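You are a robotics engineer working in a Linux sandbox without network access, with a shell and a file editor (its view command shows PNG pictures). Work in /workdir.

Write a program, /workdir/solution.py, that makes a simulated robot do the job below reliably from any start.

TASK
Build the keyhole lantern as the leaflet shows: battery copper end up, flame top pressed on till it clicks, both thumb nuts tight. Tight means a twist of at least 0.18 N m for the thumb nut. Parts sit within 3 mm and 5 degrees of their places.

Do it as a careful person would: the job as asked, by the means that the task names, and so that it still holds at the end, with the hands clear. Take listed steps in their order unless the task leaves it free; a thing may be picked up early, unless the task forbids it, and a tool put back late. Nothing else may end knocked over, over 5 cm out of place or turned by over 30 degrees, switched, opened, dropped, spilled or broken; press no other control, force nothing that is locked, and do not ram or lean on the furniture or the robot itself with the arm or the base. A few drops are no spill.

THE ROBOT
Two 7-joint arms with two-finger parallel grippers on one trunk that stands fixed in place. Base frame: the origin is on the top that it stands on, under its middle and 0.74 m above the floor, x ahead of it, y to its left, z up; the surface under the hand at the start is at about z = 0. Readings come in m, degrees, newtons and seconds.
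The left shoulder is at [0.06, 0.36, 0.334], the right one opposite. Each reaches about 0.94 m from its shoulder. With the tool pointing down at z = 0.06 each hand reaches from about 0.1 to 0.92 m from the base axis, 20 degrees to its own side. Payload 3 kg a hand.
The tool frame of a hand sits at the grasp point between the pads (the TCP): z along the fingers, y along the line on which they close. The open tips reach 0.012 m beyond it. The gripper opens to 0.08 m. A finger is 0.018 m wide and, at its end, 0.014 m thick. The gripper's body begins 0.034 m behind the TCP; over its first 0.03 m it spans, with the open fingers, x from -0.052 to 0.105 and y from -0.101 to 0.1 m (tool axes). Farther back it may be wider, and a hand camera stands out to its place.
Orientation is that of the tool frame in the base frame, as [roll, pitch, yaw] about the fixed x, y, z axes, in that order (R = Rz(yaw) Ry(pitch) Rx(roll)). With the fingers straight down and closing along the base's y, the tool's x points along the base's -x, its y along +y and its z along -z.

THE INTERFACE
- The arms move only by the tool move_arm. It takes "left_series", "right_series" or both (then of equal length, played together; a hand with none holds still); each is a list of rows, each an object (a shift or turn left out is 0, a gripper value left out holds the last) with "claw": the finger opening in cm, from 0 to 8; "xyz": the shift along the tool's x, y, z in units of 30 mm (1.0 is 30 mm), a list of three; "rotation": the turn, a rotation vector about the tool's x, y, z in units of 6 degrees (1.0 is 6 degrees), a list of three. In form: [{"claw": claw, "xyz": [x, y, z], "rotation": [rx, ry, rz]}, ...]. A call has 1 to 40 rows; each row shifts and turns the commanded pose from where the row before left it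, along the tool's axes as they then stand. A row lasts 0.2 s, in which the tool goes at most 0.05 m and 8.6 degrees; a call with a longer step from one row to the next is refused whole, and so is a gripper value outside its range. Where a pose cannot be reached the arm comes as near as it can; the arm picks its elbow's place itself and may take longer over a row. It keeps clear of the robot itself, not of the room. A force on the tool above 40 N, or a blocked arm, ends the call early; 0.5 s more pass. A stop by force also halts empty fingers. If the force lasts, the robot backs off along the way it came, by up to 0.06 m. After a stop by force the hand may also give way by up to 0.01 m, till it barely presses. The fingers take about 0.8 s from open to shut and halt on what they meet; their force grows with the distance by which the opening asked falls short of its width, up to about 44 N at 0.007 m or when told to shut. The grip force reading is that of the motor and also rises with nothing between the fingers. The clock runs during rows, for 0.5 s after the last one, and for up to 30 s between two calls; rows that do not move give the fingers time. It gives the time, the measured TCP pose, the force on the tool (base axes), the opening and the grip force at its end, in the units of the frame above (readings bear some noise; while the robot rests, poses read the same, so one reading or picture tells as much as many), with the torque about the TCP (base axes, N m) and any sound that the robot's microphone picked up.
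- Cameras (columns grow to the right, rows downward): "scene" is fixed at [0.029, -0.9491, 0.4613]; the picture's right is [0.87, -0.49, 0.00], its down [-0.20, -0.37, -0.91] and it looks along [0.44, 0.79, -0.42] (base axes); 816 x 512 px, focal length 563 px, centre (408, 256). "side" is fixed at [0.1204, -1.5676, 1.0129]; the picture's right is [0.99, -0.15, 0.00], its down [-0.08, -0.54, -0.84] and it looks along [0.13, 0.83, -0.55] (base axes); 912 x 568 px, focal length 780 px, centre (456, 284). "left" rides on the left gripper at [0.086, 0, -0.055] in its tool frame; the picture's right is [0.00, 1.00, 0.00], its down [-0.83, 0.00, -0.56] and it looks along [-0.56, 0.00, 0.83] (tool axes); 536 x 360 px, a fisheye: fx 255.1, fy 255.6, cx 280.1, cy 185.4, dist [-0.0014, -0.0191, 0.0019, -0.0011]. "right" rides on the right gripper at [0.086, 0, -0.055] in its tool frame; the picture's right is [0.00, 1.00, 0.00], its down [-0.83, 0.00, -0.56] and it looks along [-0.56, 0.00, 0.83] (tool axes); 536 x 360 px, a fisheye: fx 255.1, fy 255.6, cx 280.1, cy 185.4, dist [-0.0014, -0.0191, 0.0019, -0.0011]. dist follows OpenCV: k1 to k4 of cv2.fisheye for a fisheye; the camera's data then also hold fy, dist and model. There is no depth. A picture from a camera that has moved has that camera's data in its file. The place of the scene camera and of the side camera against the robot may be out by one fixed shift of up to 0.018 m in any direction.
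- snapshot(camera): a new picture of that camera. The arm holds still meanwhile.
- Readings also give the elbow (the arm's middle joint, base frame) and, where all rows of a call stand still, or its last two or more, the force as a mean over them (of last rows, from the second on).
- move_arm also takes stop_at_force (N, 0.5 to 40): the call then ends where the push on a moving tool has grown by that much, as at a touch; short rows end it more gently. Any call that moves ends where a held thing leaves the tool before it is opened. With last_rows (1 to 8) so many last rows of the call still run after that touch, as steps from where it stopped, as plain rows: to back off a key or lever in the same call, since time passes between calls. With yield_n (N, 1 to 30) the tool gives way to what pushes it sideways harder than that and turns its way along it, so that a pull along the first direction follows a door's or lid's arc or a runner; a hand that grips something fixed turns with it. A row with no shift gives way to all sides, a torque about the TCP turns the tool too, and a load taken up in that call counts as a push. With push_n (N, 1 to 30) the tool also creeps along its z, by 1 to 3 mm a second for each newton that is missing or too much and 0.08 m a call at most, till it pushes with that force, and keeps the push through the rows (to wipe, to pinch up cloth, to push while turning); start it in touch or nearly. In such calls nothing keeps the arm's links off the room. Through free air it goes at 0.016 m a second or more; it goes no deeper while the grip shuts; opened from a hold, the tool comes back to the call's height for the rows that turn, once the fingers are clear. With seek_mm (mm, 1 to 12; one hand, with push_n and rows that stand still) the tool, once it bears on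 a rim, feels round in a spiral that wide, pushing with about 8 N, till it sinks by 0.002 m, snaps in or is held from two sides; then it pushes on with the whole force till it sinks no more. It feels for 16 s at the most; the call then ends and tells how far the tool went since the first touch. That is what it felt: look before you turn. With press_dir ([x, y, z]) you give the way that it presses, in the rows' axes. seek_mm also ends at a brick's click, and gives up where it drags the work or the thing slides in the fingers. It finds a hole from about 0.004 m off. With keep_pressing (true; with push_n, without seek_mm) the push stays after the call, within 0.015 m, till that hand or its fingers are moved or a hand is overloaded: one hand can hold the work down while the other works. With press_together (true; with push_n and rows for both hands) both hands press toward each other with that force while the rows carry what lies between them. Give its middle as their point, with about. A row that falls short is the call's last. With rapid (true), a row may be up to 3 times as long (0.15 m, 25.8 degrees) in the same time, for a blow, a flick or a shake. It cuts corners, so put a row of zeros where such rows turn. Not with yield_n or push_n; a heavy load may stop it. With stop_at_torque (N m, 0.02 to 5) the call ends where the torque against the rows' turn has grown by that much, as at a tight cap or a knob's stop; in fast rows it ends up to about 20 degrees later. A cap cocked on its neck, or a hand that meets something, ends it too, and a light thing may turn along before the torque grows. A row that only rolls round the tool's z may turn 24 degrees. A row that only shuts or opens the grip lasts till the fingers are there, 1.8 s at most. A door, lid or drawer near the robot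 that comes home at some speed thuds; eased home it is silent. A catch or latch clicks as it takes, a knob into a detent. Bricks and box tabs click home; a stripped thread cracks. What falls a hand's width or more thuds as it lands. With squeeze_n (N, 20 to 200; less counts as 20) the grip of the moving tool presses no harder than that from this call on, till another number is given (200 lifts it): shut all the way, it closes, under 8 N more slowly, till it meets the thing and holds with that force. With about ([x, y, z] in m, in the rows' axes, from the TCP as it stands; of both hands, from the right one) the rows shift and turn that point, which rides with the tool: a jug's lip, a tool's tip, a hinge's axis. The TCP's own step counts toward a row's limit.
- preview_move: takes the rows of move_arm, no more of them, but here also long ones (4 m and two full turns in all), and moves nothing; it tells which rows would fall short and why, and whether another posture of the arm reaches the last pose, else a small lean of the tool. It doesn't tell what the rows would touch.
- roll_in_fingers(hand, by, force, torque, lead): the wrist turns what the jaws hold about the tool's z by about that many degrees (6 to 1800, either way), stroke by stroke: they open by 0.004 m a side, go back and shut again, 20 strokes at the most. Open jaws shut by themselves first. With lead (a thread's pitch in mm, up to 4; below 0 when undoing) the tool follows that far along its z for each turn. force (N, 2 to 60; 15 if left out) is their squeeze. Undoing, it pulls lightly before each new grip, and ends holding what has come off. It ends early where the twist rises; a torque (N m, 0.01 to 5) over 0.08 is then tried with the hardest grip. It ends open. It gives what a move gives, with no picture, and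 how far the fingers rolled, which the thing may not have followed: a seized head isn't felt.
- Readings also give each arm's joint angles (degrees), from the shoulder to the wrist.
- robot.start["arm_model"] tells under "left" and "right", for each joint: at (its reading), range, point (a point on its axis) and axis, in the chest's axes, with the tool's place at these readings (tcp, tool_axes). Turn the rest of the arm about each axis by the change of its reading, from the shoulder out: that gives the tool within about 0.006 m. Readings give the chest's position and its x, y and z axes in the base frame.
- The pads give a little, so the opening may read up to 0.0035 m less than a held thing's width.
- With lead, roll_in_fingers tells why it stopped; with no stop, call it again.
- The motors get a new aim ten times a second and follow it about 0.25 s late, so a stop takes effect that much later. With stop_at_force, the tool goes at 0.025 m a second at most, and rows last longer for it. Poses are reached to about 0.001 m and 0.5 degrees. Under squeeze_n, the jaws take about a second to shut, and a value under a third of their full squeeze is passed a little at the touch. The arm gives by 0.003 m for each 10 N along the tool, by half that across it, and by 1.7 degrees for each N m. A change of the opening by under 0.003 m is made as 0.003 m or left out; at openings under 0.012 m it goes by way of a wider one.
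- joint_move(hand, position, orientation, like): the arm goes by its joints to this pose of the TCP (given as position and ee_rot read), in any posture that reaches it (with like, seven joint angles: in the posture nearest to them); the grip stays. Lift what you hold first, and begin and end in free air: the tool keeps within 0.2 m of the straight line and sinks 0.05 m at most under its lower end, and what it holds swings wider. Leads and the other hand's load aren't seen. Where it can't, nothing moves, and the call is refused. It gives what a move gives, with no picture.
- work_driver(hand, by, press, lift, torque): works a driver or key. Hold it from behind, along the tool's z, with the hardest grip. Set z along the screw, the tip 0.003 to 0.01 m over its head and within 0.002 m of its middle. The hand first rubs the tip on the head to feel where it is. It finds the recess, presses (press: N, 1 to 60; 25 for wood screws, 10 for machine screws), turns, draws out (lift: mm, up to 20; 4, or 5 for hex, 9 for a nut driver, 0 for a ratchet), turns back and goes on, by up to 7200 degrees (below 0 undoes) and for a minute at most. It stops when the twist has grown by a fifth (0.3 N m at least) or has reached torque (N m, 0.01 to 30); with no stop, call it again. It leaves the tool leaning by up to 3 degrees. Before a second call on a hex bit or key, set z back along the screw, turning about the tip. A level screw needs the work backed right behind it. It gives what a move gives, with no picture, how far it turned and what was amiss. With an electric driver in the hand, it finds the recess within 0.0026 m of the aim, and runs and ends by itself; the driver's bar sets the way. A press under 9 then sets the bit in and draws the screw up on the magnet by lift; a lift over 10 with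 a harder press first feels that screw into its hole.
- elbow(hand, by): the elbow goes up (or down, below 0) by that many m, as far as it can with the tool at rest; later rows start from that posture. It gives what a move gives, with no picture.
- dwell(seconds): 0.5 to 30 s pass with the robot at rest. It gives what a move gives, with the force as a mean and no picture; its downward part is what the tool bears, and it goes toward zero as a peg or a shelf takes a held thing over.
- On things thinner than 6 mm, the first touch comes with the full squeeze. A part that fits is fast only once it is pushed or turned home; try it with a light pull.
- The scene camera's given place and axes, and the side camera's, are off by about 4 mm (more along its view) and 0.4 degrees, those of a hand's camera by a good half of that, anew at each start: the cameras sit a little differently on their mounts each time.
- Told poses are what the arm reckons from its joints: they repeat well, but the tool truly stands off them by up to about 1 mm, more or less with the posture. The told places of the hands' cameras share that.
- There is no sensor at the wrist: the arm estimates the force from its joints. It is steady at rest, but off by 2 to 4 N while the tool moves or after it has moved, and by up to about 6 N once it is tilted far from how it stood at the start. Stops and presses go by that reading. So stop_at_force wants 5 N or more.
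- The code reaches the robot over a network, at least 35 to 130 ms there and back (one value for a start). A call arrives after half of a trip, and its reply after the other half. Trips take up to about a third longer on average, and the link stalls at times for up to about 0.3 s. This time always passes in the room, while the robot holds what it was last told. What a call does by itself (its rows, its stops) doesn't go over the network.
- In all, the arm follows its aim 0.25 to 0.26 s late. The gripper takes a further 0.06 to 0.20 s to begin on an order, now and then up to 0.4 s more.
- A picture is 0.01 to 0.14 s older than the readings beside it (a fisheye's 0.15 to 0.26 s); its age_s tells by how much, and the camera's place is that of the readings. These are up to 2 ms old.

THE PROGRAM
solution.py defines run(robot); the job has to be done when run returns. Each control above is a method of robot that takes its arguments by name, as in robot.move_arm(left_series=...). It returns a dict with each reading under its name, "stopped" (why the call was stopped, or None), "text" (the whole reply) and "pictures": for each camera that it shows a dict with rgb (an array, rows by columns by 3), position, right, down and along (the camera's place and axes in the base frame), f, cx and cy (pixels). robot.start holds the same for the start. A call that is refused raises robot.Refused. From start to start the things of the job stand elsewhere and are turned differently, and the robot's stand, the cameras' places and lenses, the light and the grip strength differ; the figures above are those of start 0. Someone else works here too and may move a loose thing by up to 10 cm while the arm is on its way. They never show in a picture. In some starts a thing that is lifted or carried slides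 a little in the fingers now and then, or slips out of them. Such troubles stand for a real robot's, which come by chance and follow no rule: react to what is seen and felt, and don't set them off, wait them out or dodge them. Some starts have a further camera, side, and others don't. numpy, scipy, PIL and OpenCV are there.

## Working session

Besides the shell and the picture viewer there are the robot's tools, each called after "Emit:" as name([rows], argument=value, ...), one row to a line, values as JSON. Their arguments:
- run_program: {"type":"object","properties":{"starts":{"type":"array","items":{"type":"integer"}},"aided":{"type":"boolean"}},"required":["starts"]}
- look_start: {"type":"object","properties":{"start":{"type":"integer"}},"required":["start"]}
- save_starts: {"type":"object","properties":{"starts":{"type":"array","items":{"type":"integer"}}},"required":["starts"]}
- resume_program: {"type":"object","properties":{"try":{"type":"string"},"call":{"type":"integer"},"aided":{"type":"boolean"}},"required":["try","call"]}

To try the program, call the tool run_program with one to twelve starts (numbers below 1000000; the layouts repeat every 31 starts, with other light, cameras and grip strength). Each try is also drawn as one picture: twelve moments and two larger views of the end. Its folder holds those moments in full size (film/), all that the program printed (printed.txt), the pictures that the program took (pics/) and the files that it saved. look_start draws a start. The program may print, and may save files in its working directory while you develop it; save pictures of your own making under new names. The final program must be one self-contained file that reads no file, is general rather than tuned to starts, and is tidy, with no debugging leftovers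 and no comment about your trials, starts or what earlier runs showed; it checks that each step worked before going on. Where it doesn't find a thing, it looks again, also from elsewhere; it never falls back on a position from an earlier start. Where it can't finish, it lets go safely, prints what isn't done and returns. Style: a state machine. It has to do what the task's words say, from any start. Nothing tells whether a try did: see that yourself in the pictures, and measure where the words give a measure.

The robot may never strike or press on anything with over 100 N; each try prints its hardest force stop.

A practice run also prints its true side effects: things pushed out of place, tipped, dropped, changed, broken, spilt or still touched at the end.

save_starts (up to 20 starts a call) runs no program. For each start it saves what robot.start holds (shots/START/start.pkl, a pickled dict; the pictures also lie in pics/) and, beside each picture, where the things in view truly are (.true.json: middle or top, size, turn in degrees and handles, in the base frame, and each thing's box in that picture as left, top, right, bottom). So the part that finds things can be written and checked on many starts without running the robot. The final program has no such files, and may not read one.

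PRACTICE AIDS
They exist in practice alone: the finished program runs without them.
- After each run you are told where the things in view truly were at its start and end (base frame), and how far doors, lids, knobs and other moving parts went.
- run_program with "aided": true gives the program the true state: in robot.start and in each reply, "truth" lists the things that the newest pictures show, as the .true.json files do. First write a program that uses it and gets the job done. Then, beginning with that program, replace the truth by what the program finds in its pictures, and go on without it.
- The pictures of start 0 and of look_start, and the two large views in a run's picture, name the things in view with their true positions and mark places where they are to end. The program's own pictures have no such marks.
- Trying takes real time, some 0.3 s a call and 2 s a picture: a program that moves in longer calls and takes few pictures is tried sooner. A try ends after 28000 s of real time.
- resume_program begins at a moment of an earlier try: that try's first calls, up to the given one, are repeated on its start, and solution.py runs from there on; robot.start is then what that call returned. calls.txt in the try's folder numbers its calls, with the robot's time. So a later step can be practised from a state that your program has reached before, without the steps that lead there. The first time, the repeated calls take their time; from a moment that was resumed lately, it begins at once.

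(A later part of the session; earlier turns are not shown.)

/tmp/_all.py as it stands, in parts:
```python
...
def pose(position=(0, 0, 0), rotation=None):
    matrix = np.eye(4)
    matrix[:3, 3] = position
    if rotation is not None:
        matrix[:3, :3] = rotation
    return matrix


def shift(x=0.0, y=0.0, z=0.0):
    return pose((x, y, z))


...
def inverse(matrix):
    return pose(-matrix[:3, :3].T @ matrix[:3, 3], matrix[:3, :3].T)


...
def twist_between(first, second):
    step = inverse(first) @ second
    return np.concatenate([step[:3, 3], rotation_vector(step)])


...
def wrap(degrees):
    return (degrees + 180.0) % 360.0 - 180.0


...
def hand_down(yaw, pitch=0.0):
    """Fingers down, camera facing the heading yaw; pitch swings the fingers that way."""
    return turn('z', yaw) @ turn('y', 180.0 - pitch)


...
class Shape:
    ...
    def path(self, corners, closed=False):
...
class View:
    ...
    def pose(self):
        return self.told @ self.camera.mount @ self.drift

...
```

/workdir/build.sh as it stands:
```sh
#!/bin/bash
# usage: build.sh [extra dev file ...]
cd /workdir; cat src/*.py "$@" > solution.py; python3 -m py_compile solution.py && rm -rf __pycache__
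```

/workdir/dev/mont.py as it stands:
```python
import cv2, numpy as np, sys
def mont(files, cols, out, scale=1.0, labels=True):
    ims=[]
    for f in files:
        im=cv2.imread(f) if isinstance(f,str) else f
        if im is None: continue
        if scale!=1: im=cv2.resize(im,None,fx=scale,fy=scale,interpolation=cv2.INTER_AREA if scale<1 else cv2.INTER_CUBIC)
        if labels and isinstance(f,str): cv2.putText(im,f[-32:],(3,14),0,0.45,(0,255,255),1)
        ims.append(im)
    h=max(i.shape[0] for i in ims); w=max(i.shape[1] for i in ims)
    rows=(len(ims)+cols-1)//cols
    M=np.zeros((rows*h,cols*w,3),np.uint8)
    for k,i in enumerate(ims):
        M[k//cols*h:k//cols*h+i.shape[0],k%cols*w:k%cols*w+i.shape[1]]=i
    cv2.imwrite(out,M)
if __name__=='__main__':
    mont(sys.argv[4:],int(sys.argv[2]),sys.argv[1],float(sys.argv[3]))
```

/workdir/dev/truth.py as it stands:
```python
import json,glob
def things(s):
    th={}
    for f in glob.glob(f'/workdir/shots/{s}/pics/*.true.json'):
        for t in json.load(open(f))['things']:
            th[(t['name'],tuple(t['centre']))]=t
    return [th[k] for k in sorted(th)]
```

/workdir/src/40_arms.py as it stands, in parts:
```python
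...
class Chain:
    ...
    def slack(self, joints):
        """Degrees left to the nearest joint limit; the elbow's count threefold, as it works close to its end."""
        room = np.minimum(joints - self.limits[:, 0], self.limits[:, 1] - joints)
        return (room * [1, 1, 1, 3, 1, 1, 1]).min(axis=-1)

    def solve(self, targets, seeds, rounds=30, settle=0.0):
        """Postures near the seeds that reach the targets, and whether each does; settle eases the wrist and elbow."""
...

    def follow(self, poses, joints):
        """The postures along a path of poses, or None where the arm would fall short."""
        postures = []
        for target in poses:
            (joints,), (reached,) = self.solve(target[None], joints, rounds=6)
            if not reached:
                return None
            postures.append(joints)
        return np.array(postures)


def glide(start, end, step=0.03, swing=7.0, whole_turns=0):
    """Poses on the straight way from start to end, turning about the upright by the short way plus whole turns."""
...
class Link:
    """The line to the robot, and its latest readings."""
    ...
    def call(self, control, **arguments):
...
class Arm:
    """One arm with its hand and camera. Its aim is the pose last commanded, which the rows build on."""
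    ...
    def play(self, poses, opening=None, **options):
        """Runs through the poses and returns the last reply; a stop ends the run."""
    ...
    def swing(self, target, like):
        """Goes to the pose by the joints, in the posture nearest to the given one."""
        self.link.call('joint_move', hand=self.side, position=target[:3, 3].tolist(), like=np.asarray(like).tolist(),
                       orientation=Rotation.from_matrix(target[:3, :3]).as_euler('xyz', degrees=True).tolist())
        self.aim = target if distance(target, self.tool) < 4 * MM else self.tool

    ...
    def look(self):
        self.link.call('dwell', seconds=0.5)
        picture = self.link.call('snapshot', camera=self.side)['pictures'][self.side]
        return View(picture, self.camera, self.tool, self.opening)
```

```bash
cd /workdir && python3 - <<'E'
import re
s=open('src/40_arms.py').read()
s=s.replace('''    def follow(self, poses, joints):''','''    def postures(self, targets):
        """The easiest posture for each target, elbow up and facing it, and whether it reaches."""
        seeds = np.tile([0.0, 0.0, 0.0, 125.0, 0.0, 55.0, 0.0], (len(targets), 1))
        wrists = targets[:, :3, 3] - 0.2 * targets[:, :3, 2] - self.shoulder
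        seeds[:, 0] = np.degrees(np.arctan2(wrists[:, 1], wrists[:, 0])) * np.sign(self.axes[0, 2])
        links = self.links(seeds)[:, 7]
        left = targets[:, :3, :3] @ (links @ self.tool)[:, :3, :3].transpose(0, 2, 1)
        quaternions = Rotation.from_matrix(left).as_quat()
        roll = 2 * np.arctan2((quaternions[:, :3] * (links[:, :3, :3] @ self.axes[6])).sum(axis=1), quaternions[:, 3])
        middle = self.limits[6].mean()
        seeds[:, 6] = np.clip(middle + wrap(np.degrees(roll) - middle), *self.limits[6])
        return self.solve(targets, seeds, settle=0.3)

    def follow(self, poses, joints):''')
open('src/40_arms.py','w').write(s)
E
cat > dev/x_survey.py <<'E'

LENS = (0.0856, 0.0, -0.0546)
def camera_at(position, yaw, pitch):
    return shift(*position) @ hand_down(yaw, pitch) @ inverse(pose(LENS))
SURVEY = [((0.36, 0.50, 0.40), 20, -30), ((0.20, 0.52, 0.40), 70, -25), ((0.40, 0.28, 0.42), -50, -30), ((0.20, 0.14, 0.40), -20, -30), ((0.42, 0.04, 0.42), -110, -30)]
def run(robot):
    link = Link(robot)
    arms = [Arm(link, 'left'), Arm(link, 'right')]
    def go(a, T):
        (q,), (ok,) = a.chain.postures(T[None])
        t0 = link.readings['time_s']
        a.swing(T, q)
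        print(a.side, ok, q.round(), 'got', (a.joints - q).round(), 'err', (twist_between(T, a.tool) * [1000, 1000, 1000, 57, 57, 57]).round(1), round(link.readings['time_s'] - t0, 1), link.readings['stopped'])
    def park(a):
        s = np.sign(a.chain.shoulder[1])
        go(a, shift(0.20, 0.68 * s, 0.45) @ hand_down(20 * s))
    for a in arms:
        T = a.aim.copy(); T[2, 3] = 0.42
        a.play(glide(a.aim, T))
    for a in arms: park(a)
    print(link.readings['text'])
    for a in arms:
        s = np.sign(a.chain.shoulder[1])
        for (x, y, z), yaw, pitch in SURVEY:
            go(a, camera_at((x, y * s, z), yaw * s, pitch)); a.look()
        park(a)
    link.call('snapshot', camera='scene')
E
./build.sh dev/x_survey.py && python3 - <<'E'
import sys; sys.path.insert(0,'/workdir/dev')
from lib import *
import pickle
exec(open('/workdir/dev/x_survey.py').read())
class R: start=pickle.load(open('/workdir/shots/0/start.pkl','rb'))
l=Link(R)
for side in ('left','right'):
    a=Arm(l,side); s=np.sign(a.chain.shoulder[1])
    T=np.array([camera_at((x,y*s,z),yaw*s,p) for (x,y,z),yaw,p in SURVEY]+[shift(0.20, 0.68 * s, 0.45) @ hand_down(20 * s)])
    t0=time.time(); q,ok=a.chain.postures(T); print(q.round(),ok,a.chain.slack(q).round(),time.time()-t0)
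E
```

```text
[[-24.  -9.   0. 130.  -2.  89.  -3.]
 [-55. -34.  -2. 152.   5.  87.  12.]
 [ 22. -11.   2. 129. -12.  89. -23.]
 [ 48. -25.  -3. 146.  11.  87.  22.]
 [ 56.   2.  -1. 116. -24.  81. -47.]
 [-66. -38.   0. 137.  -0.  81. -46.]] [ True  True  True  True  True  True] [90. 65. 88. 74. 97. 61.] 0.026701927185058594
[[-24.  -9.   0. 130.  -2.  89.  -3.]
 [-55. -34.  -2. 152.   5.  87.  12.]
 [ 22. -11.   2. 129. -12.  89. -23.]
 [ 48. -25.  -3. 146.  11.  87.  22.]
 [ 56.   2.  -1. 116. -24.  81. -47.]
 [-66. -38.  -0. 137.   0.  81. -46.]] [ True  True  True  True  True  True] [90. 65. 88. 74. 97. 61.] 0.02301025390625
```

Emit:
run_program(starts=[0,1,2,3,4,5,6,7,8,9,10])

```text
start 0: the program ran to its end; ended at 50 s after 37 calls; force stops 2, the hardest at 60 N; side effects: none; picture: runs/007_start0/film.png
truly, at the start (base frame, m): grooved post middle [0.291, 0.251, 0.084], turned -77.0 degrees; lantern panel middle [0.299, 0.111, 0.072], turned -77.0 degrees; grooved post middle [0.369, 0.269, 0.084], turned -77.0 degrees; lantern panel middle [0.34, 0.12, 0.072], turned -77.0 degrees; grooved post middle [0.304, 0.193, 0.084], turned -77.0 degrees; lantern panel middle [0.381, 0.129, 0.072], turned -77.0 degrees; grooved post middle [0.382, 0.211, 0.084], turned -77.0 degrees; lantern panel middle [0.422, 0.139, 0.072], turned -77.0 degrees; candle dish middle [0.185, -0.334, 0.008], turned 38.0 degrees; candle body middle [0.404, -0.491, 0.021], turned 165.0 degrees; battery middle [0.25, -0.306, 0.025], turned -126.0 degrees; amber tube middle [0.498, -0.497, 0.049], turned -173.0 degrees; lantern roof middle [0.45, -0.313, 0.015], turned -115.0 degrees; lantern handle middle [0.416, -0.04, 0.027], turned -77.0 degrees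; flame top middle [0.179, -0.09, 0.02], turned 36.0 degrees; thumb nut middle [0.477, -0.043, 0.009], turned -126.0 degrees
truly, at the end (base frame, m): grooved post middle [0.291, 0.251, 0.084], turned -77.0 degrees; lantern panel middle [0.299, 0.111, 0.072], turned -77.0 degrees; grooved post middle [0.369, 0.269, 0.084], turned -77.0 degrees; lantern panel middle [0.34, 0.12, 0.072], turned -77.0 degrees; grooved post middle [0.304, 0.193, 0.084], turned -77.0 degrees; lantern panel middle [0.381, 0.129, 0.072], turned -77.0 degrees; grooved post middle [0.382, 0.211, 0.084], turned -77.0 degrees; lantern panel middle [0.422, 0.139, 0.072], turned -77.0 degrees; candle dish middle [0.185, -0.334, 0.008], turned 38.0 degrees; candle body middle [0.404, -0.491, 0.021], turned 165.0 degrees; battery middle [0.25, -0.306, 0.025], turned -126.0 degrees; amber tube middle [0.498, -0.497, 0.049], turned -173.0 degrees; lantern roof middle [0.45, -0.313, 0.015], turned -115.0 degrees; lantern handle middle [0.416, -0.04, 0.027], turned -77.0 degrees; flame top middle [0.179, -0.09, 0.02], turned 36.0 degrees; thumb nut middle [0.477, -0.043, 0.009], turned -126.0 degrees
46.] got [-2. -0.  2.  0.  1. -0. -1.] err [ 0.3 -0.3  0.1  0.2 -0.2 -0.1] 2.8 None
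time_s: 7.4
left_position: [0.5875, 0.2628, 0.4291]
left_ee_rot: [179.4, 0.2, -177.9]
left_ft_force: [-0.6, -2.0, 0.1]
left_ft_torque: [0.16, -0.03, 0.17]
left_width: 0.0799
left_finger_force: 0.1
left_joint angles: [6.3, -4.8, 4.2, 109.8, -0.3, 74.9, 12.7]
left_elbow: [0.115, 0.348, 0.656]
right_position: [0.1996, -0.6802, 0.4499]
right_ee_rot: [-179.8, 0.2, 160.1]
right_ft_force: [-0.1, 0.6, -1.4]
right_ft_torque: [0.09, 0.13, -0.15]
right_width: 0.0799
right_finger_force: 0.0
right_joint angles: [-68.5, -38.4, 1.6, 137.1, 1.0, 81.0, -47.5]
right_elbow: [0.0139, -0.2369, 0.633]
chest position: [0.0001, 0.0, 0.3342]
chest axes: [[1.0, -0.0001, 0.0], [0.0001, 1.0, 0.0], [0.0, 0.0, 1.0]]
stops so far: 1, the hardest at 48 N
left True [-24.  -9.   0. 130.  -2.  89.  -3.] got [ 28.   3.   3. -17.   0. -13.  14.] err [ -22.4 -265.6 -135.6   -6.6  -28.    15.3] 1.0 stopped (left hand): the force on the tool passed its limit at 60 N (the readings are from after the stop); the commanded pose is now the measured one
left True [-55. -34.  -2. 152.   5.  87.  12.] got [ 0. -0. -0.  0.  0.  0.  0.] err [ 0.4  0.1  0.7  0.3  0.2 -0. ] 2.6 None
left True [ 22. -11.   2. 129. -12.  89. -23.] got [-1. -0.  1. -0.  0. -0. -0.] err [-0.8  0.  -0.1 -0.1 -0.1 -0. ] 3.1 None
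left True [ 48. -25.  -3. 146.  11.  87.  22.] got [-1. -0.  1.  0.  0. -0. -0.] err [ 0.3 -0.6 -0.3 -0.1 -0.4 -0. ] 1.9 None
left True [ 56.   2.  -1. 116. -24.  81. -47.] got [-3.  0.  3. -0. -0.  0. -0.] err [-0.1  0.3 -0.6 -0.   0.   0.3] 2.5 None
left True [-66. -38.   0. 137.  -0.  81. -46.] got [ 3.  0. -2. -0. -1.  0.  1.] err [ 0.3 -0.1 -0.5  0.2  0.1 -0.2] 4.3 None
right True [-24.  -9.   0. 130.  -2.  89.  -3.] got [ 0. -0. -0.  0. -0. -0. -0.] err [-0.3  0.1  0.5  0.  -0.1 -0.3] 2.2 None
right True [-55. -34.  -2. 152.   5.  87.  12.] got [ 0. -0. -0.  0. -0. -0.  0.] err [ 0.2  0.  -0.1  0.1 -0.1  0.2] 1.9 None
right True [ 22. -11.   2. 129. -12.  89. -23.] got [-1. -0.  1. -0.  0.  0. -0.] err [-0.5  0.6  0.2  0.2  0.1 -0. ] 3.1 None
right True [ 48. -25.  -3. 146.  11.  87.  22.] got [-1. -0.  1.  0.  0.  0. -0.] err [ 0.3  0.5 -0.  -0.1 -0.1 -0. ] 1.9 None
right True [ 56.   2.  -1. 116. -24.  81. -47.] got [-3. -0.  3.  0. -0. -0.  0.] err [-0.  -0.2  0.4  0.   0.   0.1] 2.5 None
right True [-66. -38.  -0. 137.   0.  81. -46.] got [-2.  0.  1. -0.  1.  0. -1.] err [ 0.4  0.1  0.3 -0.2 -0.1 -0.2] 4.4 None

start 1: the program ran to its end; ended at 53 s after 37 calls; force stops 0; side effects: none; picture: runs/007_start1/film.png
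truly, at the start (base frame, m): grooved post middle [0.444, 0.402, 0.084], turned -102.0 degrees; lantern panel middle [0.391, 0.272, 0.072], turned -102.0 degrees; grooved post middle [0.522, 0.385, 0.084], turned -102.0 degrees; lantern panel middle [0.432, 0.263, 0.072], turned -102.0 degrees; grooved post middle [0.431, 0.344, 0.084], turned -102.0 degrees; lantern panel middle [0.473, 0.254, 0.072], turned -102.0 degrees; grooved post middle [0.509, 0.327, 0.084], turned -102.0 degrees; lantern panel middle [0.514, 0.245, 0.072], turned -102.0 degrees; candle dish middle [0.146, 0.088, 0.008], turned -22.0 degrees; candle body middle [0.247, -0.312, 0.021], turned -162.0 degrees; battery middle [0.079, -0.095, 0.025], turned 30.0 degrees; amber tube middle [0.258, -0.129, 0.049], turned 125.0 degrees; lantern roof middle [0.392, -0.169, 0.015], turned -95.0 degrees; lantern handle middle [0.477, 0.08, 0.027], turned -108.0 degrees; flame top middle [0.184, -0.102, 0.02], turned 56.0 degrees; thumb nut middle [0.079, -0.048, 0.009], turned 159.0 degrees
truly, at the end (base frame, m): grooved post middle [0.444, 0.402, 0.084], turned -102.0 degrees; lantern panel middle [0.391, 0.272, 0.072], turned -102.0 degrees; grooved post middle [0.522, 0.385, 0.084], turned -102.0 degrees; lantern panel middle [0.432, 0.263, 0.072], turned -102.0 degrees; grooved post middle [0.431, 0.344, 0.084], turned -102.0 degrees; lantern panel middle [0.473, 0.254, 0.072], turned -102.0 degrees; grooved post middle [0.509, 0.327, 0.084], turned -102.0 degrees; lantern panel middle [0.514, 0.245, 0.072], turned -102.0 degrees; candle dish middle [0.146, 0.088, 0.008], turned -22.0 degrees; candle body middle [0.247, -0.312, 0.021], turned -162.0 degrees; battery middle [0.079, -0.095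, 0.025], turned 30.0 degrees; amber tube middle [0.258, -0.129, 0.049], turned 125.0 degrees; lantern roof middle [0.392, -0.169, 0.015], turned -95.0 degrees; lantern handle middle [0.477, 0.08, 0.027], turned -108.0 degrees; flame top middle [0.184, -0.102, 0.02], turned 56.0 degrees; thumb nut middle [0.079, -0.048, 0.009], turned 159.0 degrees
left True [-66. -38.   0. 137.  -0.  81. -46.] got [-2.  0.  2. -0.  1.  0. -1.] err [ 0.7  0.2 -0.2  0.2  0.1 -0. ] 2.9 None
right True [-66. -38.  -0. 137.   0.  81. -46.] got [ 1. -0. -0.  0. -0.  0.  0.] err [ 0.8  0.2 -0.4 -0.1 -0.1 -0.1] 3.3 None
time_s: 9.4
left_position: [0.1999, 0.68, 0.4503]
left_ee_rot: [-179.9, -0.2, -160.0]
left_ft_force: [0.2, -0.2, -0.2]
left_ft_torque: [0.05, 0.07, -0.28]
left_width: 0.08
left_finger_force: 0.1
left_joint angles: [-68.6, -38.1, 1.6, 136.7, 1.0, 81.6, -47.4]
left_elbow: [0.015, 0.2382, 0.6339]
right_position: [0.1993, -0.6795, 0.4504]
right_ee_rot: [179.9, 0.1, 160.1]
right_ft_force: [0.0, -0.3, -1.0]
right_ft_torque: [0.05, 0.04, 0.19]
right_width: 0.08
right_finger_force: 0.1
right_joint angles: [-65.9, -38.3, -0.4, 136.9, -0.1, 81.4, -46.3]
right_elbow: [0.0061, -0.2399, 0.633]
chest position: [0.0001, 0.0, 0.3339]
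chest axes: [[1.0, -0.0001, 0.0], [0.0001, 1.0, 0.0], [0.0, 0.0, 1.0]]
left True [-24.  -9.   0. 130.  -2.  89.  -3.] got [-0.  0.  0.  0. -0.  0.  0.] err [ 0.2 -0.1  0.2 -0.2  0.2  0. ] 2.2 None
left True [-55. -34.  -2. 152.   5.  87.  12.] got [ 0.  0. -0. -0. -0.  0.  0.] err [ 0.2  0.5 -0.4 -0.1  0.1 -0.2] 2.1 None
left True [ 22. -11.   2. 129. -12.  89. -23.] got [-2.  0.  2. -0.  0.  0. -0.] err [-0.5  0.1 -0.4 -0.1  0.3  0.1] 3.0 None
left True [ 48. -25.  -3. 146.  11.  87.  22.] got [-1. -0.  1.  0.  0. -0. -0.] err [ 0.  -0.1  0.3 -0.1 -0.2 -0.1] 2.0 None
left True [ 56.   2.  -1. 116. -24.  81. -47.] got [-3.  0.  3. -0. -0.  0. -0.] err [ 0.2  0.5 -0.4  0.1  0.2  0.3] 2.5 None
left True [-66. -38.   0. 137.  -0.  81. -46.] got [-2.  0.  2.  0.  1.  0. -1.] err [ 0.  -0.1  0.2  0.2  0.   0.1] 4.5 None
right True [-24.  -9.   0. 130.  -2.  89.  -3.] got [-0.  0.  0. -0.  0.  0. -0.] err [-0.   0.5  0.2  0.   0.  -0.2] 2.2 None
right True [-55. -34.  -2. 152.   5.  87.  12.] got [ 0.  0. -0. -0. -0.  0.  0.] err [ 0.1 -0.3  0.   0.2  0.   0.1] 2.1 None
right True [ 22. -11.   2. 129. -12.  89. -23.] got [-1.  0.  1. -0.  0.  0. -0.] err [-0.6  0.7  0.  -0.1  0.1 -0.2] 3.1 None
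right True [ 48. -25.  -3. 146.  11.  87.  22.] got [-1. -0.  1. -0. -0. -0. -0.] err [ 0.  -0.1  0.3  0.4 -0.2  0. ] 1.9 None
right True [ 56.   2.  -1. 116. -24.  81. -47.] got [-3.  0.  3. -0. -0.  0. -0.] err [ 0.2 -0.3 -0.2 -0.1  0.  -0.3] 2.6 None
right True [-66. -38.  -0. 137.   0.  81. -46.] got [ 1.  0. -0.  0. -0. -0.  0.] err [ 0.3 -0.3  0.3 -0.1 -0.1 -0. ] 4.4 None

start 2: the program ran to its end; ended at 51 s after 37 calls; force stops 0; side effects: none; picture: runs/007_start2/film.png
truly, at the start (base frame, m): grooved post middle [0.32, 0.472, 0.084], turned -77.0 degrees; lantern panel middle [0.328, 0.331, 0.072], turned -77.0 degrees; grooved post middle [0.398, 0.489, 0.084], turned -77.0 degrees; lantern panel middle [0.369, 0.34, 0.072], turned -77.0 degrees; grooved post middle [0.333, 0.413, 0.084], turned -77.0 degrees; lantern panel middle [0.41, 0.35, 0.072], turned -77.0 degrees; grooved post middle [0.411, 0.431, 0.084], turned -77.0 degrees; lantern panel middle [0.451, 0.359, 0.072], turned -77.0 degrees; candle dish middle [0.185, 0.107, 0.008], turned -82.0 degrees; candle body middle [0.404, -0.269, 0.021], turned 47.0 degrees; battery middle [0.222, -0.124, 0.025], turned 168.0 degrees; amber tube middle [0.111, -0.143, 0.049], turned -103.0 degrees; lantern roof middle [0.439, -0.083, 0.015], turned -68.0 degrees; lantern handle middle [0.406, 0.134, 0.027], turned -87.0 degrees; flame top middle [0.501, -0.267, 0.02], turned 172.0 degrees; thumb nut middle [0.207, -0.036, 0.009], turned 1.0 degrees
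truly, at the end (base frame, m): grooved post middle [0.32, 0.472, 0.084], turned -77.0 degrees; lantern panel middle [0.328, 0.331, 0.072], turned -77.0 degrees; grooved post middle [0.398, 0.489, 0.084], turned -77.0 degrees; lantern panel middle [0.369, 0.34, 0.072], turned -77.0 degrees; grooved post middle [0.333, 0.413, 0.084], turned -77.0 degrees; lantern panel middle [0.41, 0.35, 0.072], turned -77.0 degrees; grooved post middle [0.411, 0.431, 0.084], turned -77.0 degrees; lantern panel middle [0.451, 0.359, 0.072], turned -77.0 degrees; candle dish middle [0.185, 0.107, 0.008], turned -82.0 degrees; candle body middle [0.404, -0.269, 0.021], turned 47.0 degrees; battery middle [0.222, -0.124, 0.025], turned 168.0 degrees; amber tube middle [0.111, -0.143, 0.049], turned -103.0 degrees; lantern roof middle [0.439, -0.083, 0.015], turned -68.0 degrees; lantern handle middle [0.406, 0.134, 0.027], turned -87.0 degrees; flame top middle [0.501, -0.267, 0.02], turned 172.0 degrees; thumb nut middle [0.207, -0.036, 0.009], turned 1.0 degrees
left True [-66. -38.   0. 137.  -0.  81. -46.] got [ 3. -0. -2.  0. -1. -0.  1.] err [ 0.2  0.7  0.1 -0.2 -0.1  0.2] 2.3 None
right True [-66. -38.   0. 137.  -0.  81. -46.] got [-2. -0.  1.  0.  1. -0. -1.] err [ 0.7 -0.1  0.  -0.1 -0.2  0.2] 2.9 None
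time_s: 8.2
left_position: [0.1999, 0.6803, 0.45]
left_ee_rot: [179.8, 0.0, -160.2]
left_ft_force: [2.6, -1.1, -0.9]
left_ft_torque: [0.3, 0.21, 0.02]
left_width: 0.08
left_finger_force: 0.1
left_joint angles: [-63.8, -38.4, -1.9, 137.0, -1.3, 81.1, -45.3]
left_elbow: [-0.0, 0.2431, 0.633]
right_position: [0.1993, -0.6798, 0.45]
right_ee_rot: [179.9, 0.2, 159.8]
right_ft_force: [-0.9, -0.1, 1.1]
right_ft_torque: [-0.05, -0.11, 0.08]
right_width: 0.08
right_finger_force: 0.0
right_joint angles: [-68.5, -38.4, 1.5, 137.0, 1.2, 81.3, -47.4]
right_elbow: [0.0142, -0.237, 0.633]
chest position: [0.0001, 0.0002, 0.3341]
chest axes: [[1.0, -0.0001, 0.0], [0.0001, 1.0, 0.0], [0.0, 0.0, 1.0]]
left True [-24.  -9.   0. 130.  -2.  89.  -3.] got [-0. -0.  0.  0.  0. -0.  0.] err [ 0.   0.   0.2 -0.  -0.2 -0.2] 2.0 None
left True [-55. -34.  -2. 152.   5.  87.  12.] got [ 0.  0. -0. -0. -0. -0.  0.] err [ 0.   0.5  0.4 -0.1  0.  -0. ] 1.9 None
left True [ 22. -11.   2. 129. -12.  89. -23.] got [-2.  0.  2. -0.  0.  0. -0.] err [-0.4 -0.1 -0.1  0.   0.2 -0.1] 3.0 None
left True [ 48. -25.  -3. 146.  11.  87.  22.] got [-1.  0.  1. -0.  0.  0. -1.] err [-0.  -0.2  0.3  0.  -0.1  0.2] 1.9 None
left True [ 56.   2.  -1. 116. -24.  81. -47.] got [-3.  0.  3. -0. -0.  0.  0.] err [-0.3  0.4  0.4  0.2  0.2  0.1] 2.5 None
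left True [-66. -38.   0. 137.  -0.  81. -46.] got [ 2. -0. -2. -0. -1.  0.  1.] err [ 0.3 -0.1  0.2  0.1 -0.  -0.2] 4.3 None
right True [-24.  -9.   0. 130.  -2.  89.  -3.] got [ 0. -0. -0. -0.  0.  0. -0.] err [ 0.3 -0.7 -0.5 -0.1 -0.   0. ] 2.8 None
right True [-55. -34.  -2. 152.   5.  87.  12.] got [ 0. -0. -0. -0. -0.  0.  0.] err [-0.1 -1.2 -0.7  0.1  0.   0.1] 1.8 None
right True [ 22. -11.   2. 129. -12.  89. -23.] got [-1. -0.  1.  0.  0. -0. -0.] err [ 0.9  0.6  0.5  0.2 -0.  -0.2] 3.1 None
right True [ 47. -25.  -3. 146.  11.  87.  22.] got [-1.  0.  1. -0.  0.  0. -0.] err [-0.8 -0.2  0.   0.   0.1 -0. ] 2.7 None
right True [ 56.   2.  -1. 116. -24.  81. -47.] got [-4.  0.  3. -0.  0.  0. -0.] err [-0.3 -0.4 -0.  -0.2 -0.2 -0. ] 2.5 None
right True [-66. -38.   0. 137.  -0.  81. -46.] got [ 3.  0. -2. -0. -1.  0.  1.] err [ 0.2 -0.2  0.4 -0.1  0.2 -0.1] 4.3 None

start 3: the program ran to its end; ended at 51 s after 37 calls; force stops 0; side effects: none; picture: runs/007_start3/film.png
truly, at the start (base frame, m): grooved post middle [0.502, 0.475, 0.084], turned -109.0 degrees; lantern panel middle [0.434, 0.351, 0.072], turned -109.0 degrees; grooved post middle [0.577, 0.449, 0.084], turned -109.0 degrees; lantern panel middle [0.474, 0.338, 0.072], turned -109.0 degrees; grooved post middle [0.482, 0.418, 0.084], turned -109.0 degrees; lantern panel middle [0.513, 0.324, 0.072], turned -109.0 degrees; grooved post middle [0.557, 0.392, 0.084], turned -109.0 degrees; lantern panel middle [0.553, 0.31, 0.072], turned -109.0 degrees; candle dish middle [0.198, -0.032, 0.008], turned -20.0 degrees; candle body middle [0.082, -0.153, 0.021], turned -150.0 degrees; battery middle [0.245, -0.214, 0.025], turned -159.0 degrees; amber tube middle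 [0.123, -0.245, 0.049], turned 26.0 degrees; lantern roof middle [0.377, -0.102, 0.015], turned -114.0 degrees; lantern handle middle [0.252, 0.179, 0.027], turned 76.0 degrees; flame top middle [0.472, 0.042, 0.02], turned 64.0 degrees; thumb nut middle [0.164, 0.094, 0.009], turned -153.0 degrees
truly, at the end (base frame, m): grooved post middle [0.502, 0.475, 0.084], turned -109.0 degrees; lantern panel middle [0.434, 0.351, 0.072], turned -109.0 degrees; grooved post middle [0.577, 0.449, 0.084], turned -109.0 degrees; lantern panel middle [0.474, 0.338, 0.072], turned -109.0 degrees; grooved post middle [0.482, 0.418, 0.084], turned -109.0 degrees; lantern panel middle [0.513, 0.324, 0.072], turned -109.0 degrees; grooved post middle [0.557, 0.392, 0.084], turned -109.0 degrees; lantern panel middle [0.553, 0.31, 0.072], turned -109.0 degrees; candle dish middle [0.198, -0.032, 0.008], turned -20.0 degrees; candle body middle [0.082, -0.153, 0.021], turned -150.0 degrees; battery middle [0.245, -0.214, 0.025], turned -159.0 degrees; amber tube middle [0.123, -0.245, 0.049], turned 26.0 degrees; lantern roof middle [0.377, -0.102, 0.015], turned -114.0 degrees; lantern handle middle [0.252, 0.179, 0.027], turned 76.0 degrees; flame top middle [0.472, 0.042, 0.02], turned 64.0 degrees; thumb nut middle [0.164, 0.094, 0.009], turned -153.0 degrees
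left True [-66. -38.   0. 137.  -0.  81. -46.] got [-2.  0.  2. -0.  1.  0. -1.] err [ 0.   0.2  0.1  0.1  0.2 -0. ] 2.8 None
right True [-66. -38.  -0. 137.   0.  81. -46.] got [ 3. -0. -2. -0. -1.  0.  1.] err [ 0.3 -0.  -0.2 -0.   0.   0. ] 2.6 None
time_s: 8.6
left_position: [0.2003, 0.6799, 0.45]
left_ee_rot: [180.0, -0.2, -160.0]
left_ft_force: [2.9, 0.1, -0.1]
left_ft_torque: [0.09, 0.33, 0.03]
left_width: 0.08
left_finger_force: 0.1
left_joint angles: [-68.5, -38.1, 1.7, 136.8, 0.9, 81.5, -47.3]
left_elbow: [0.0143, 0.2379, 0.6341]
right_position: [0.1997, -0.6799, 0.4502]
right_ee_rot: [180.0, 0.0, 160.0]
right_ft_force: [0.2, 1.3, 0.6]
right_ft_torque: [-0.05, 0.05, -0.17]
right_width: 0.08
right_finger_force: 0.1
right_joint angles: [-63.6, -38.3, -2.1, 136.9, -1.3, 81.4, -45.1]
right_elbow: [-0.0009, -0.2439, 0.6331]
chest position: [-0.0001, 0.0001, 0.3341]
chest axes: [[1.0, -0.0001, 0.0], [0.0001, 1.0, 0.0], [0.0, 0.0, 1.0]]
left True [-24.  -9.   0. 130.  -2.  89.  -3.] got [-0.  0.  0.  0.  0.  0.  0.] err [-0.2 -0.3  0.5  0.   0.2 -0.1] 2.1 None
left True [-55. -34.  -2. 152.   5.  87.  12.] got [ 1.  0. -1. -0. -0.  0.  0.] err [ 0.2  0.2 -0.3  0.   0.2  0.2] 1.9 None
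left True [ 22. -11.   2. 129. -12.  89. -23.] got [-2.  0.  2. -0.  0.  0. -0.] err [-0.2 -0.6 -0.   0.   0.2 -0. ] 3.0 None
left True [ 48. -25.  -3. 146.  11.  87.  22.] got [-1. -0.  1.  0.  0. -0. -0.] err [-0.2 -0.1 -0.2  0.1 -0.2 -0.1] 1.9 None
left True [ 56.   2.  -1. 116. -24.  81. -47.] got [-3.  0.  3. -0.  0.  0. -0.] err [-0.   0.5  0.2  0.2  0.   0.3] 2.5 None
left True [-66. -38.   0. 137.  -0.  81. -46.] got [-2. -0.  2.  0.  1. -0. -1.] err [ 0.2 -0.2  0.4 -0.1 -0.1  0.2] 4.6 None
right True [-24.  -9.   0. 130.  -2.  89.  -3.] got [-0.  0.  0. -0.  0.  0.  0.] err [-0.   0.   0.1  0.   0.1  0.3] 2.1 None
right True [-55. -34.  -2. 152.   5.  87.  12.] got [ 0. -0. -0.  0. -0. -0. -0.] err [-0.3 -0.2 -0.3 -0.2 -0.1 -0.2] 1.7 None
right True [ 22. -11.   2. 129. -12.  89. -23.] got [-1.  0.  1.  0.  0.  0. -1.] err [-0.3 -0.2  0.3  0.   0.1 -0.3] 3.0 None
right True [ 47. -25.  -3. 146.  11.  87.  22.] got [-1. -0.  1.  0.  0.  0. -0.] err [ 0.2  0.  -0.2  0.1 -0.3  0.1] 1.9 None
right True [ 56.   2.  -1. 116. -24.  81. -47.] got [-4.  0.  4. -0. -0.  0.  0.] err [-0.3 -0.4  0.3 -0.   0.  -0.1] 2.6 None
right True [-66. -38.  -0. 137.   0.  81. -46.] got [ 3. -0. -2. -0. -1.  0.  1.] err [ 0.1  0.1 -0.1  0.1  0.   0.1] 4.2 None

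start 4: the program ran to its end; ended at 51 s after 37 calls; force stops 0; side effects: none; picture: runs/007_start4/film.png
truly, at the start (base frame, m): grooved post middle [0.405, 0.455, 0.084], turned -94.0 degrees; lantern panel middle [0.372, 0.318, 0.072], turned -94.0 degrees; grooved post middle [0.484, 0.449, 0.084], turned -94.0 degrees; lantern panel middle [0.414, 0.315, 0.072], turned -94.0 degrees; grooved post middle [0.4, 0.395, 0.084], turned -94.0 degrees; lantern panel middle [0.456, 0.312, 0.072], turned -94.0 degrees; grooved post middle [0.48, 0.39, 0.084], turned -94.0 degrees; lantern panel middle [0.498, 0.309, 0.072], turned -94.0 degrees; candle dish middle [0.295, -0.322, 0.008], turned -25.0 degrees; candle body middle [0.105, 0.072, 0.021], turned -135.0 degrees; battery middle [0.323, -0.074, 0.025], turned 57.0 degrees; amber tube middle [0.134, -0.08, 0.049], turned -20.0 degrees; lantern roof middle [0.429, -0.163, 0.015], turned -99.0 degrees; lantern handle middle [0.451, 0.097, 0.027], turned -92.0 degrees; flame top middle [0.38, -0.3, 0.02], turned -95.0 degrees; thumb nut middle [0.208, -0.082, 0.009], turned 52.0 degrees
truly, at the end (base frame, m): grooved post middle [0.405, 0.455, 0.084], turned -94.0 degrees; lantern panel middle [0.372, 0.318, 0.072], turned -94.0 degrees; grooved post middle [0.484, 0.449, 0.084], turned -94.0 degrees; lantern panel middle [0.414, 0.315, 0.072], turned -94.0 degrees; grooved post middle [0.4, 0.395, 0.084], turned -94.0 degrees; lantern panel middle [0.456, 0.312, 0.072], turned -94.0 degrees; grooved post middle [0.48, 0.39, 0.084], turned -94.0 degrees; lantern panel middle [0.498, 0.309, 0.072], turned -94.0 degrees; candle dish middle [0.295, -0.322, 0.008], turned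 -25.0 degrees; candle body middle [0.105, 0.072, 0.021], turned -135.0 degrees; battery middle [0.323, -0.074, 0.025], turned 57.0 degrees; amber tube middle [0.134, -0.08, 0.049], turned -20.0 degrees; lantern roof middle [0.429, -0.163, 0.015], turned -99.0 degrees; lantern handle middle [0.451, 0.097, 0.027], turned -92.0 degrees; flame top middle [0.38, -0.3, 0.02], turned -95.0 degrees; thumb nut middle [0.208, -0.082, 0.009], turned 52.0 degrees
left True [-66. -38.  -0. 137.   0.  81. -46.] got [ 2.  0. -2. -0. -1.  0.  1.] err [ 0.4 -0.1 -0.3  0.1  0.1 -0. ] 1.9 None
right True [-66. -38.   0. 137.  -0.  81. -46.] got [-2. -0.  2. -0.  1.  0. -1.] err [ 0.7 -0.1  0.1  0.   0.1  0. ] 3.6 None
time_s: 8.7
left_position: [0.2002, 0.6797, 0.4499]
left_ee_rot: [-179.9, -0.2, -160.0]
left_ft_force: [0.5, -0.3, -1.6]
left_ft_torque: [0.08, 0.1, 0.0]
left_width: 0.0799
left_finger_force: 0.0
left_joint angles: [-63.8, -38.2, -1.8, 136.8, -1.2, 81.6, -45.1]
left_elbow: [-0.0001, 0.244, 0.633]
right_position: [0.1993, -0.6798, 0.4499]
right_ee_rot: [-180.0, -0.1, 160.0]
right_ft_force: [0.3, -0.9, 0.7]
right_ft_torque: [0.07, 0.27, 0.0]
right_width: 0.0799
right_finger_force: 0.0
right_joint angles: [-68.6, -38.3, 1.7, 136.9, 1.0, 81.4, -47.4]
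right_elbow: [0.015, -0.2371, 0.633]
chest position: [0.0, -0.0, 0.3341]
chest axes: [[1.0, -0.0001, 0.0], [0.0001, 1.0, 0.0], [0.0, 0.0, 1.0]]
left True [-24.  -9.   0. 130.  -2.  89.  -3.] got [-1. -0.  1. -0.  0. -0.  0.] err [-0.3  0.   0.1  0.  -0.  -0.1] 2.1 None
left True [-55. -34.  -2. 152.   5.  87.  12.] got [ 0. -0. -0.  0. -0. -0.  0.] err [ 0.4  0.2  0.2  0.1 -0.1 -0.2] 1.7 None
left True [ 22. -11.   2. 129. -12.  89. -23.] got [-1.  0.  1. -0.  0.  0.  0.] err [-0.2 -0.3 -0.5  0.1  0.1 -0.2] 3.0 None
left True [ 48. -25.  -3. 146.  11.  87.  22.] got [-1. -0.  1.  0.  0.  0. -1.] err [ 0.7 -0.   0.3  0.   0.   0.3] 1.9 None
left True [ 56.   2.  -1. 116. -24.  81. -47.] got [-3. -0.  3.  0. -0. -0.  0.] err [-0.2  0.4  0.5  0.  -0.1  0. ] 2.4 None
left True [-66. -38.  -0. 137.   0.  81. -46.] got [ 3.  0. -2. -0. -1.  0.  1.] err [ 0.5 -0.2  0.   0.2  0.   0.2] 4.3 None
right True [-24.  -9.   0. 130.  -2.  89.  -3.] got [-0. -0.  0. -0.  0.  0.  0.] err [-0.   0.5 -0.2 -0.1 -0.   0.1] 2.2 None
right True [-55. -34.  -2. 152.   5.  87.  12.] got [ 0.  0. -0. -0. -0.  0.  0.] err [-0.1 -0.2  0.1  0.1  0.2  0.2] 2.0 None
right True [ 22. -11.   2. 129. -12.  89. -23.] got [-2. -0.  2.  0.  0.  0. -0.] err [-0.3  0.6 -0.   0.   0.1 -0.1] 3.1 None
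right True [ 48. -25.  -3. 146.  11.  87.  22.] got [-1. -0.  1. -0.  0.  0. -0.] err [ 0.5 -0.3 -0.   0.3 -0.1  0. ] 1.9 None
right True [ 56.   2.  -1. 116. -24.  81. -47.] got [-3.  0.  3. -0. -0.  0.  0.] err [-0.1 -0.1  0.2 -0.   0.2  0.1] 2.4 None
right True [-66. -38.   0. 137.  -0.  81. -46.] got [-2.  0.  2. -0.  1.  0. -1.] err [ 0.3 -0.1  0.4 -0.1  0.1  0. ] 4.4 None

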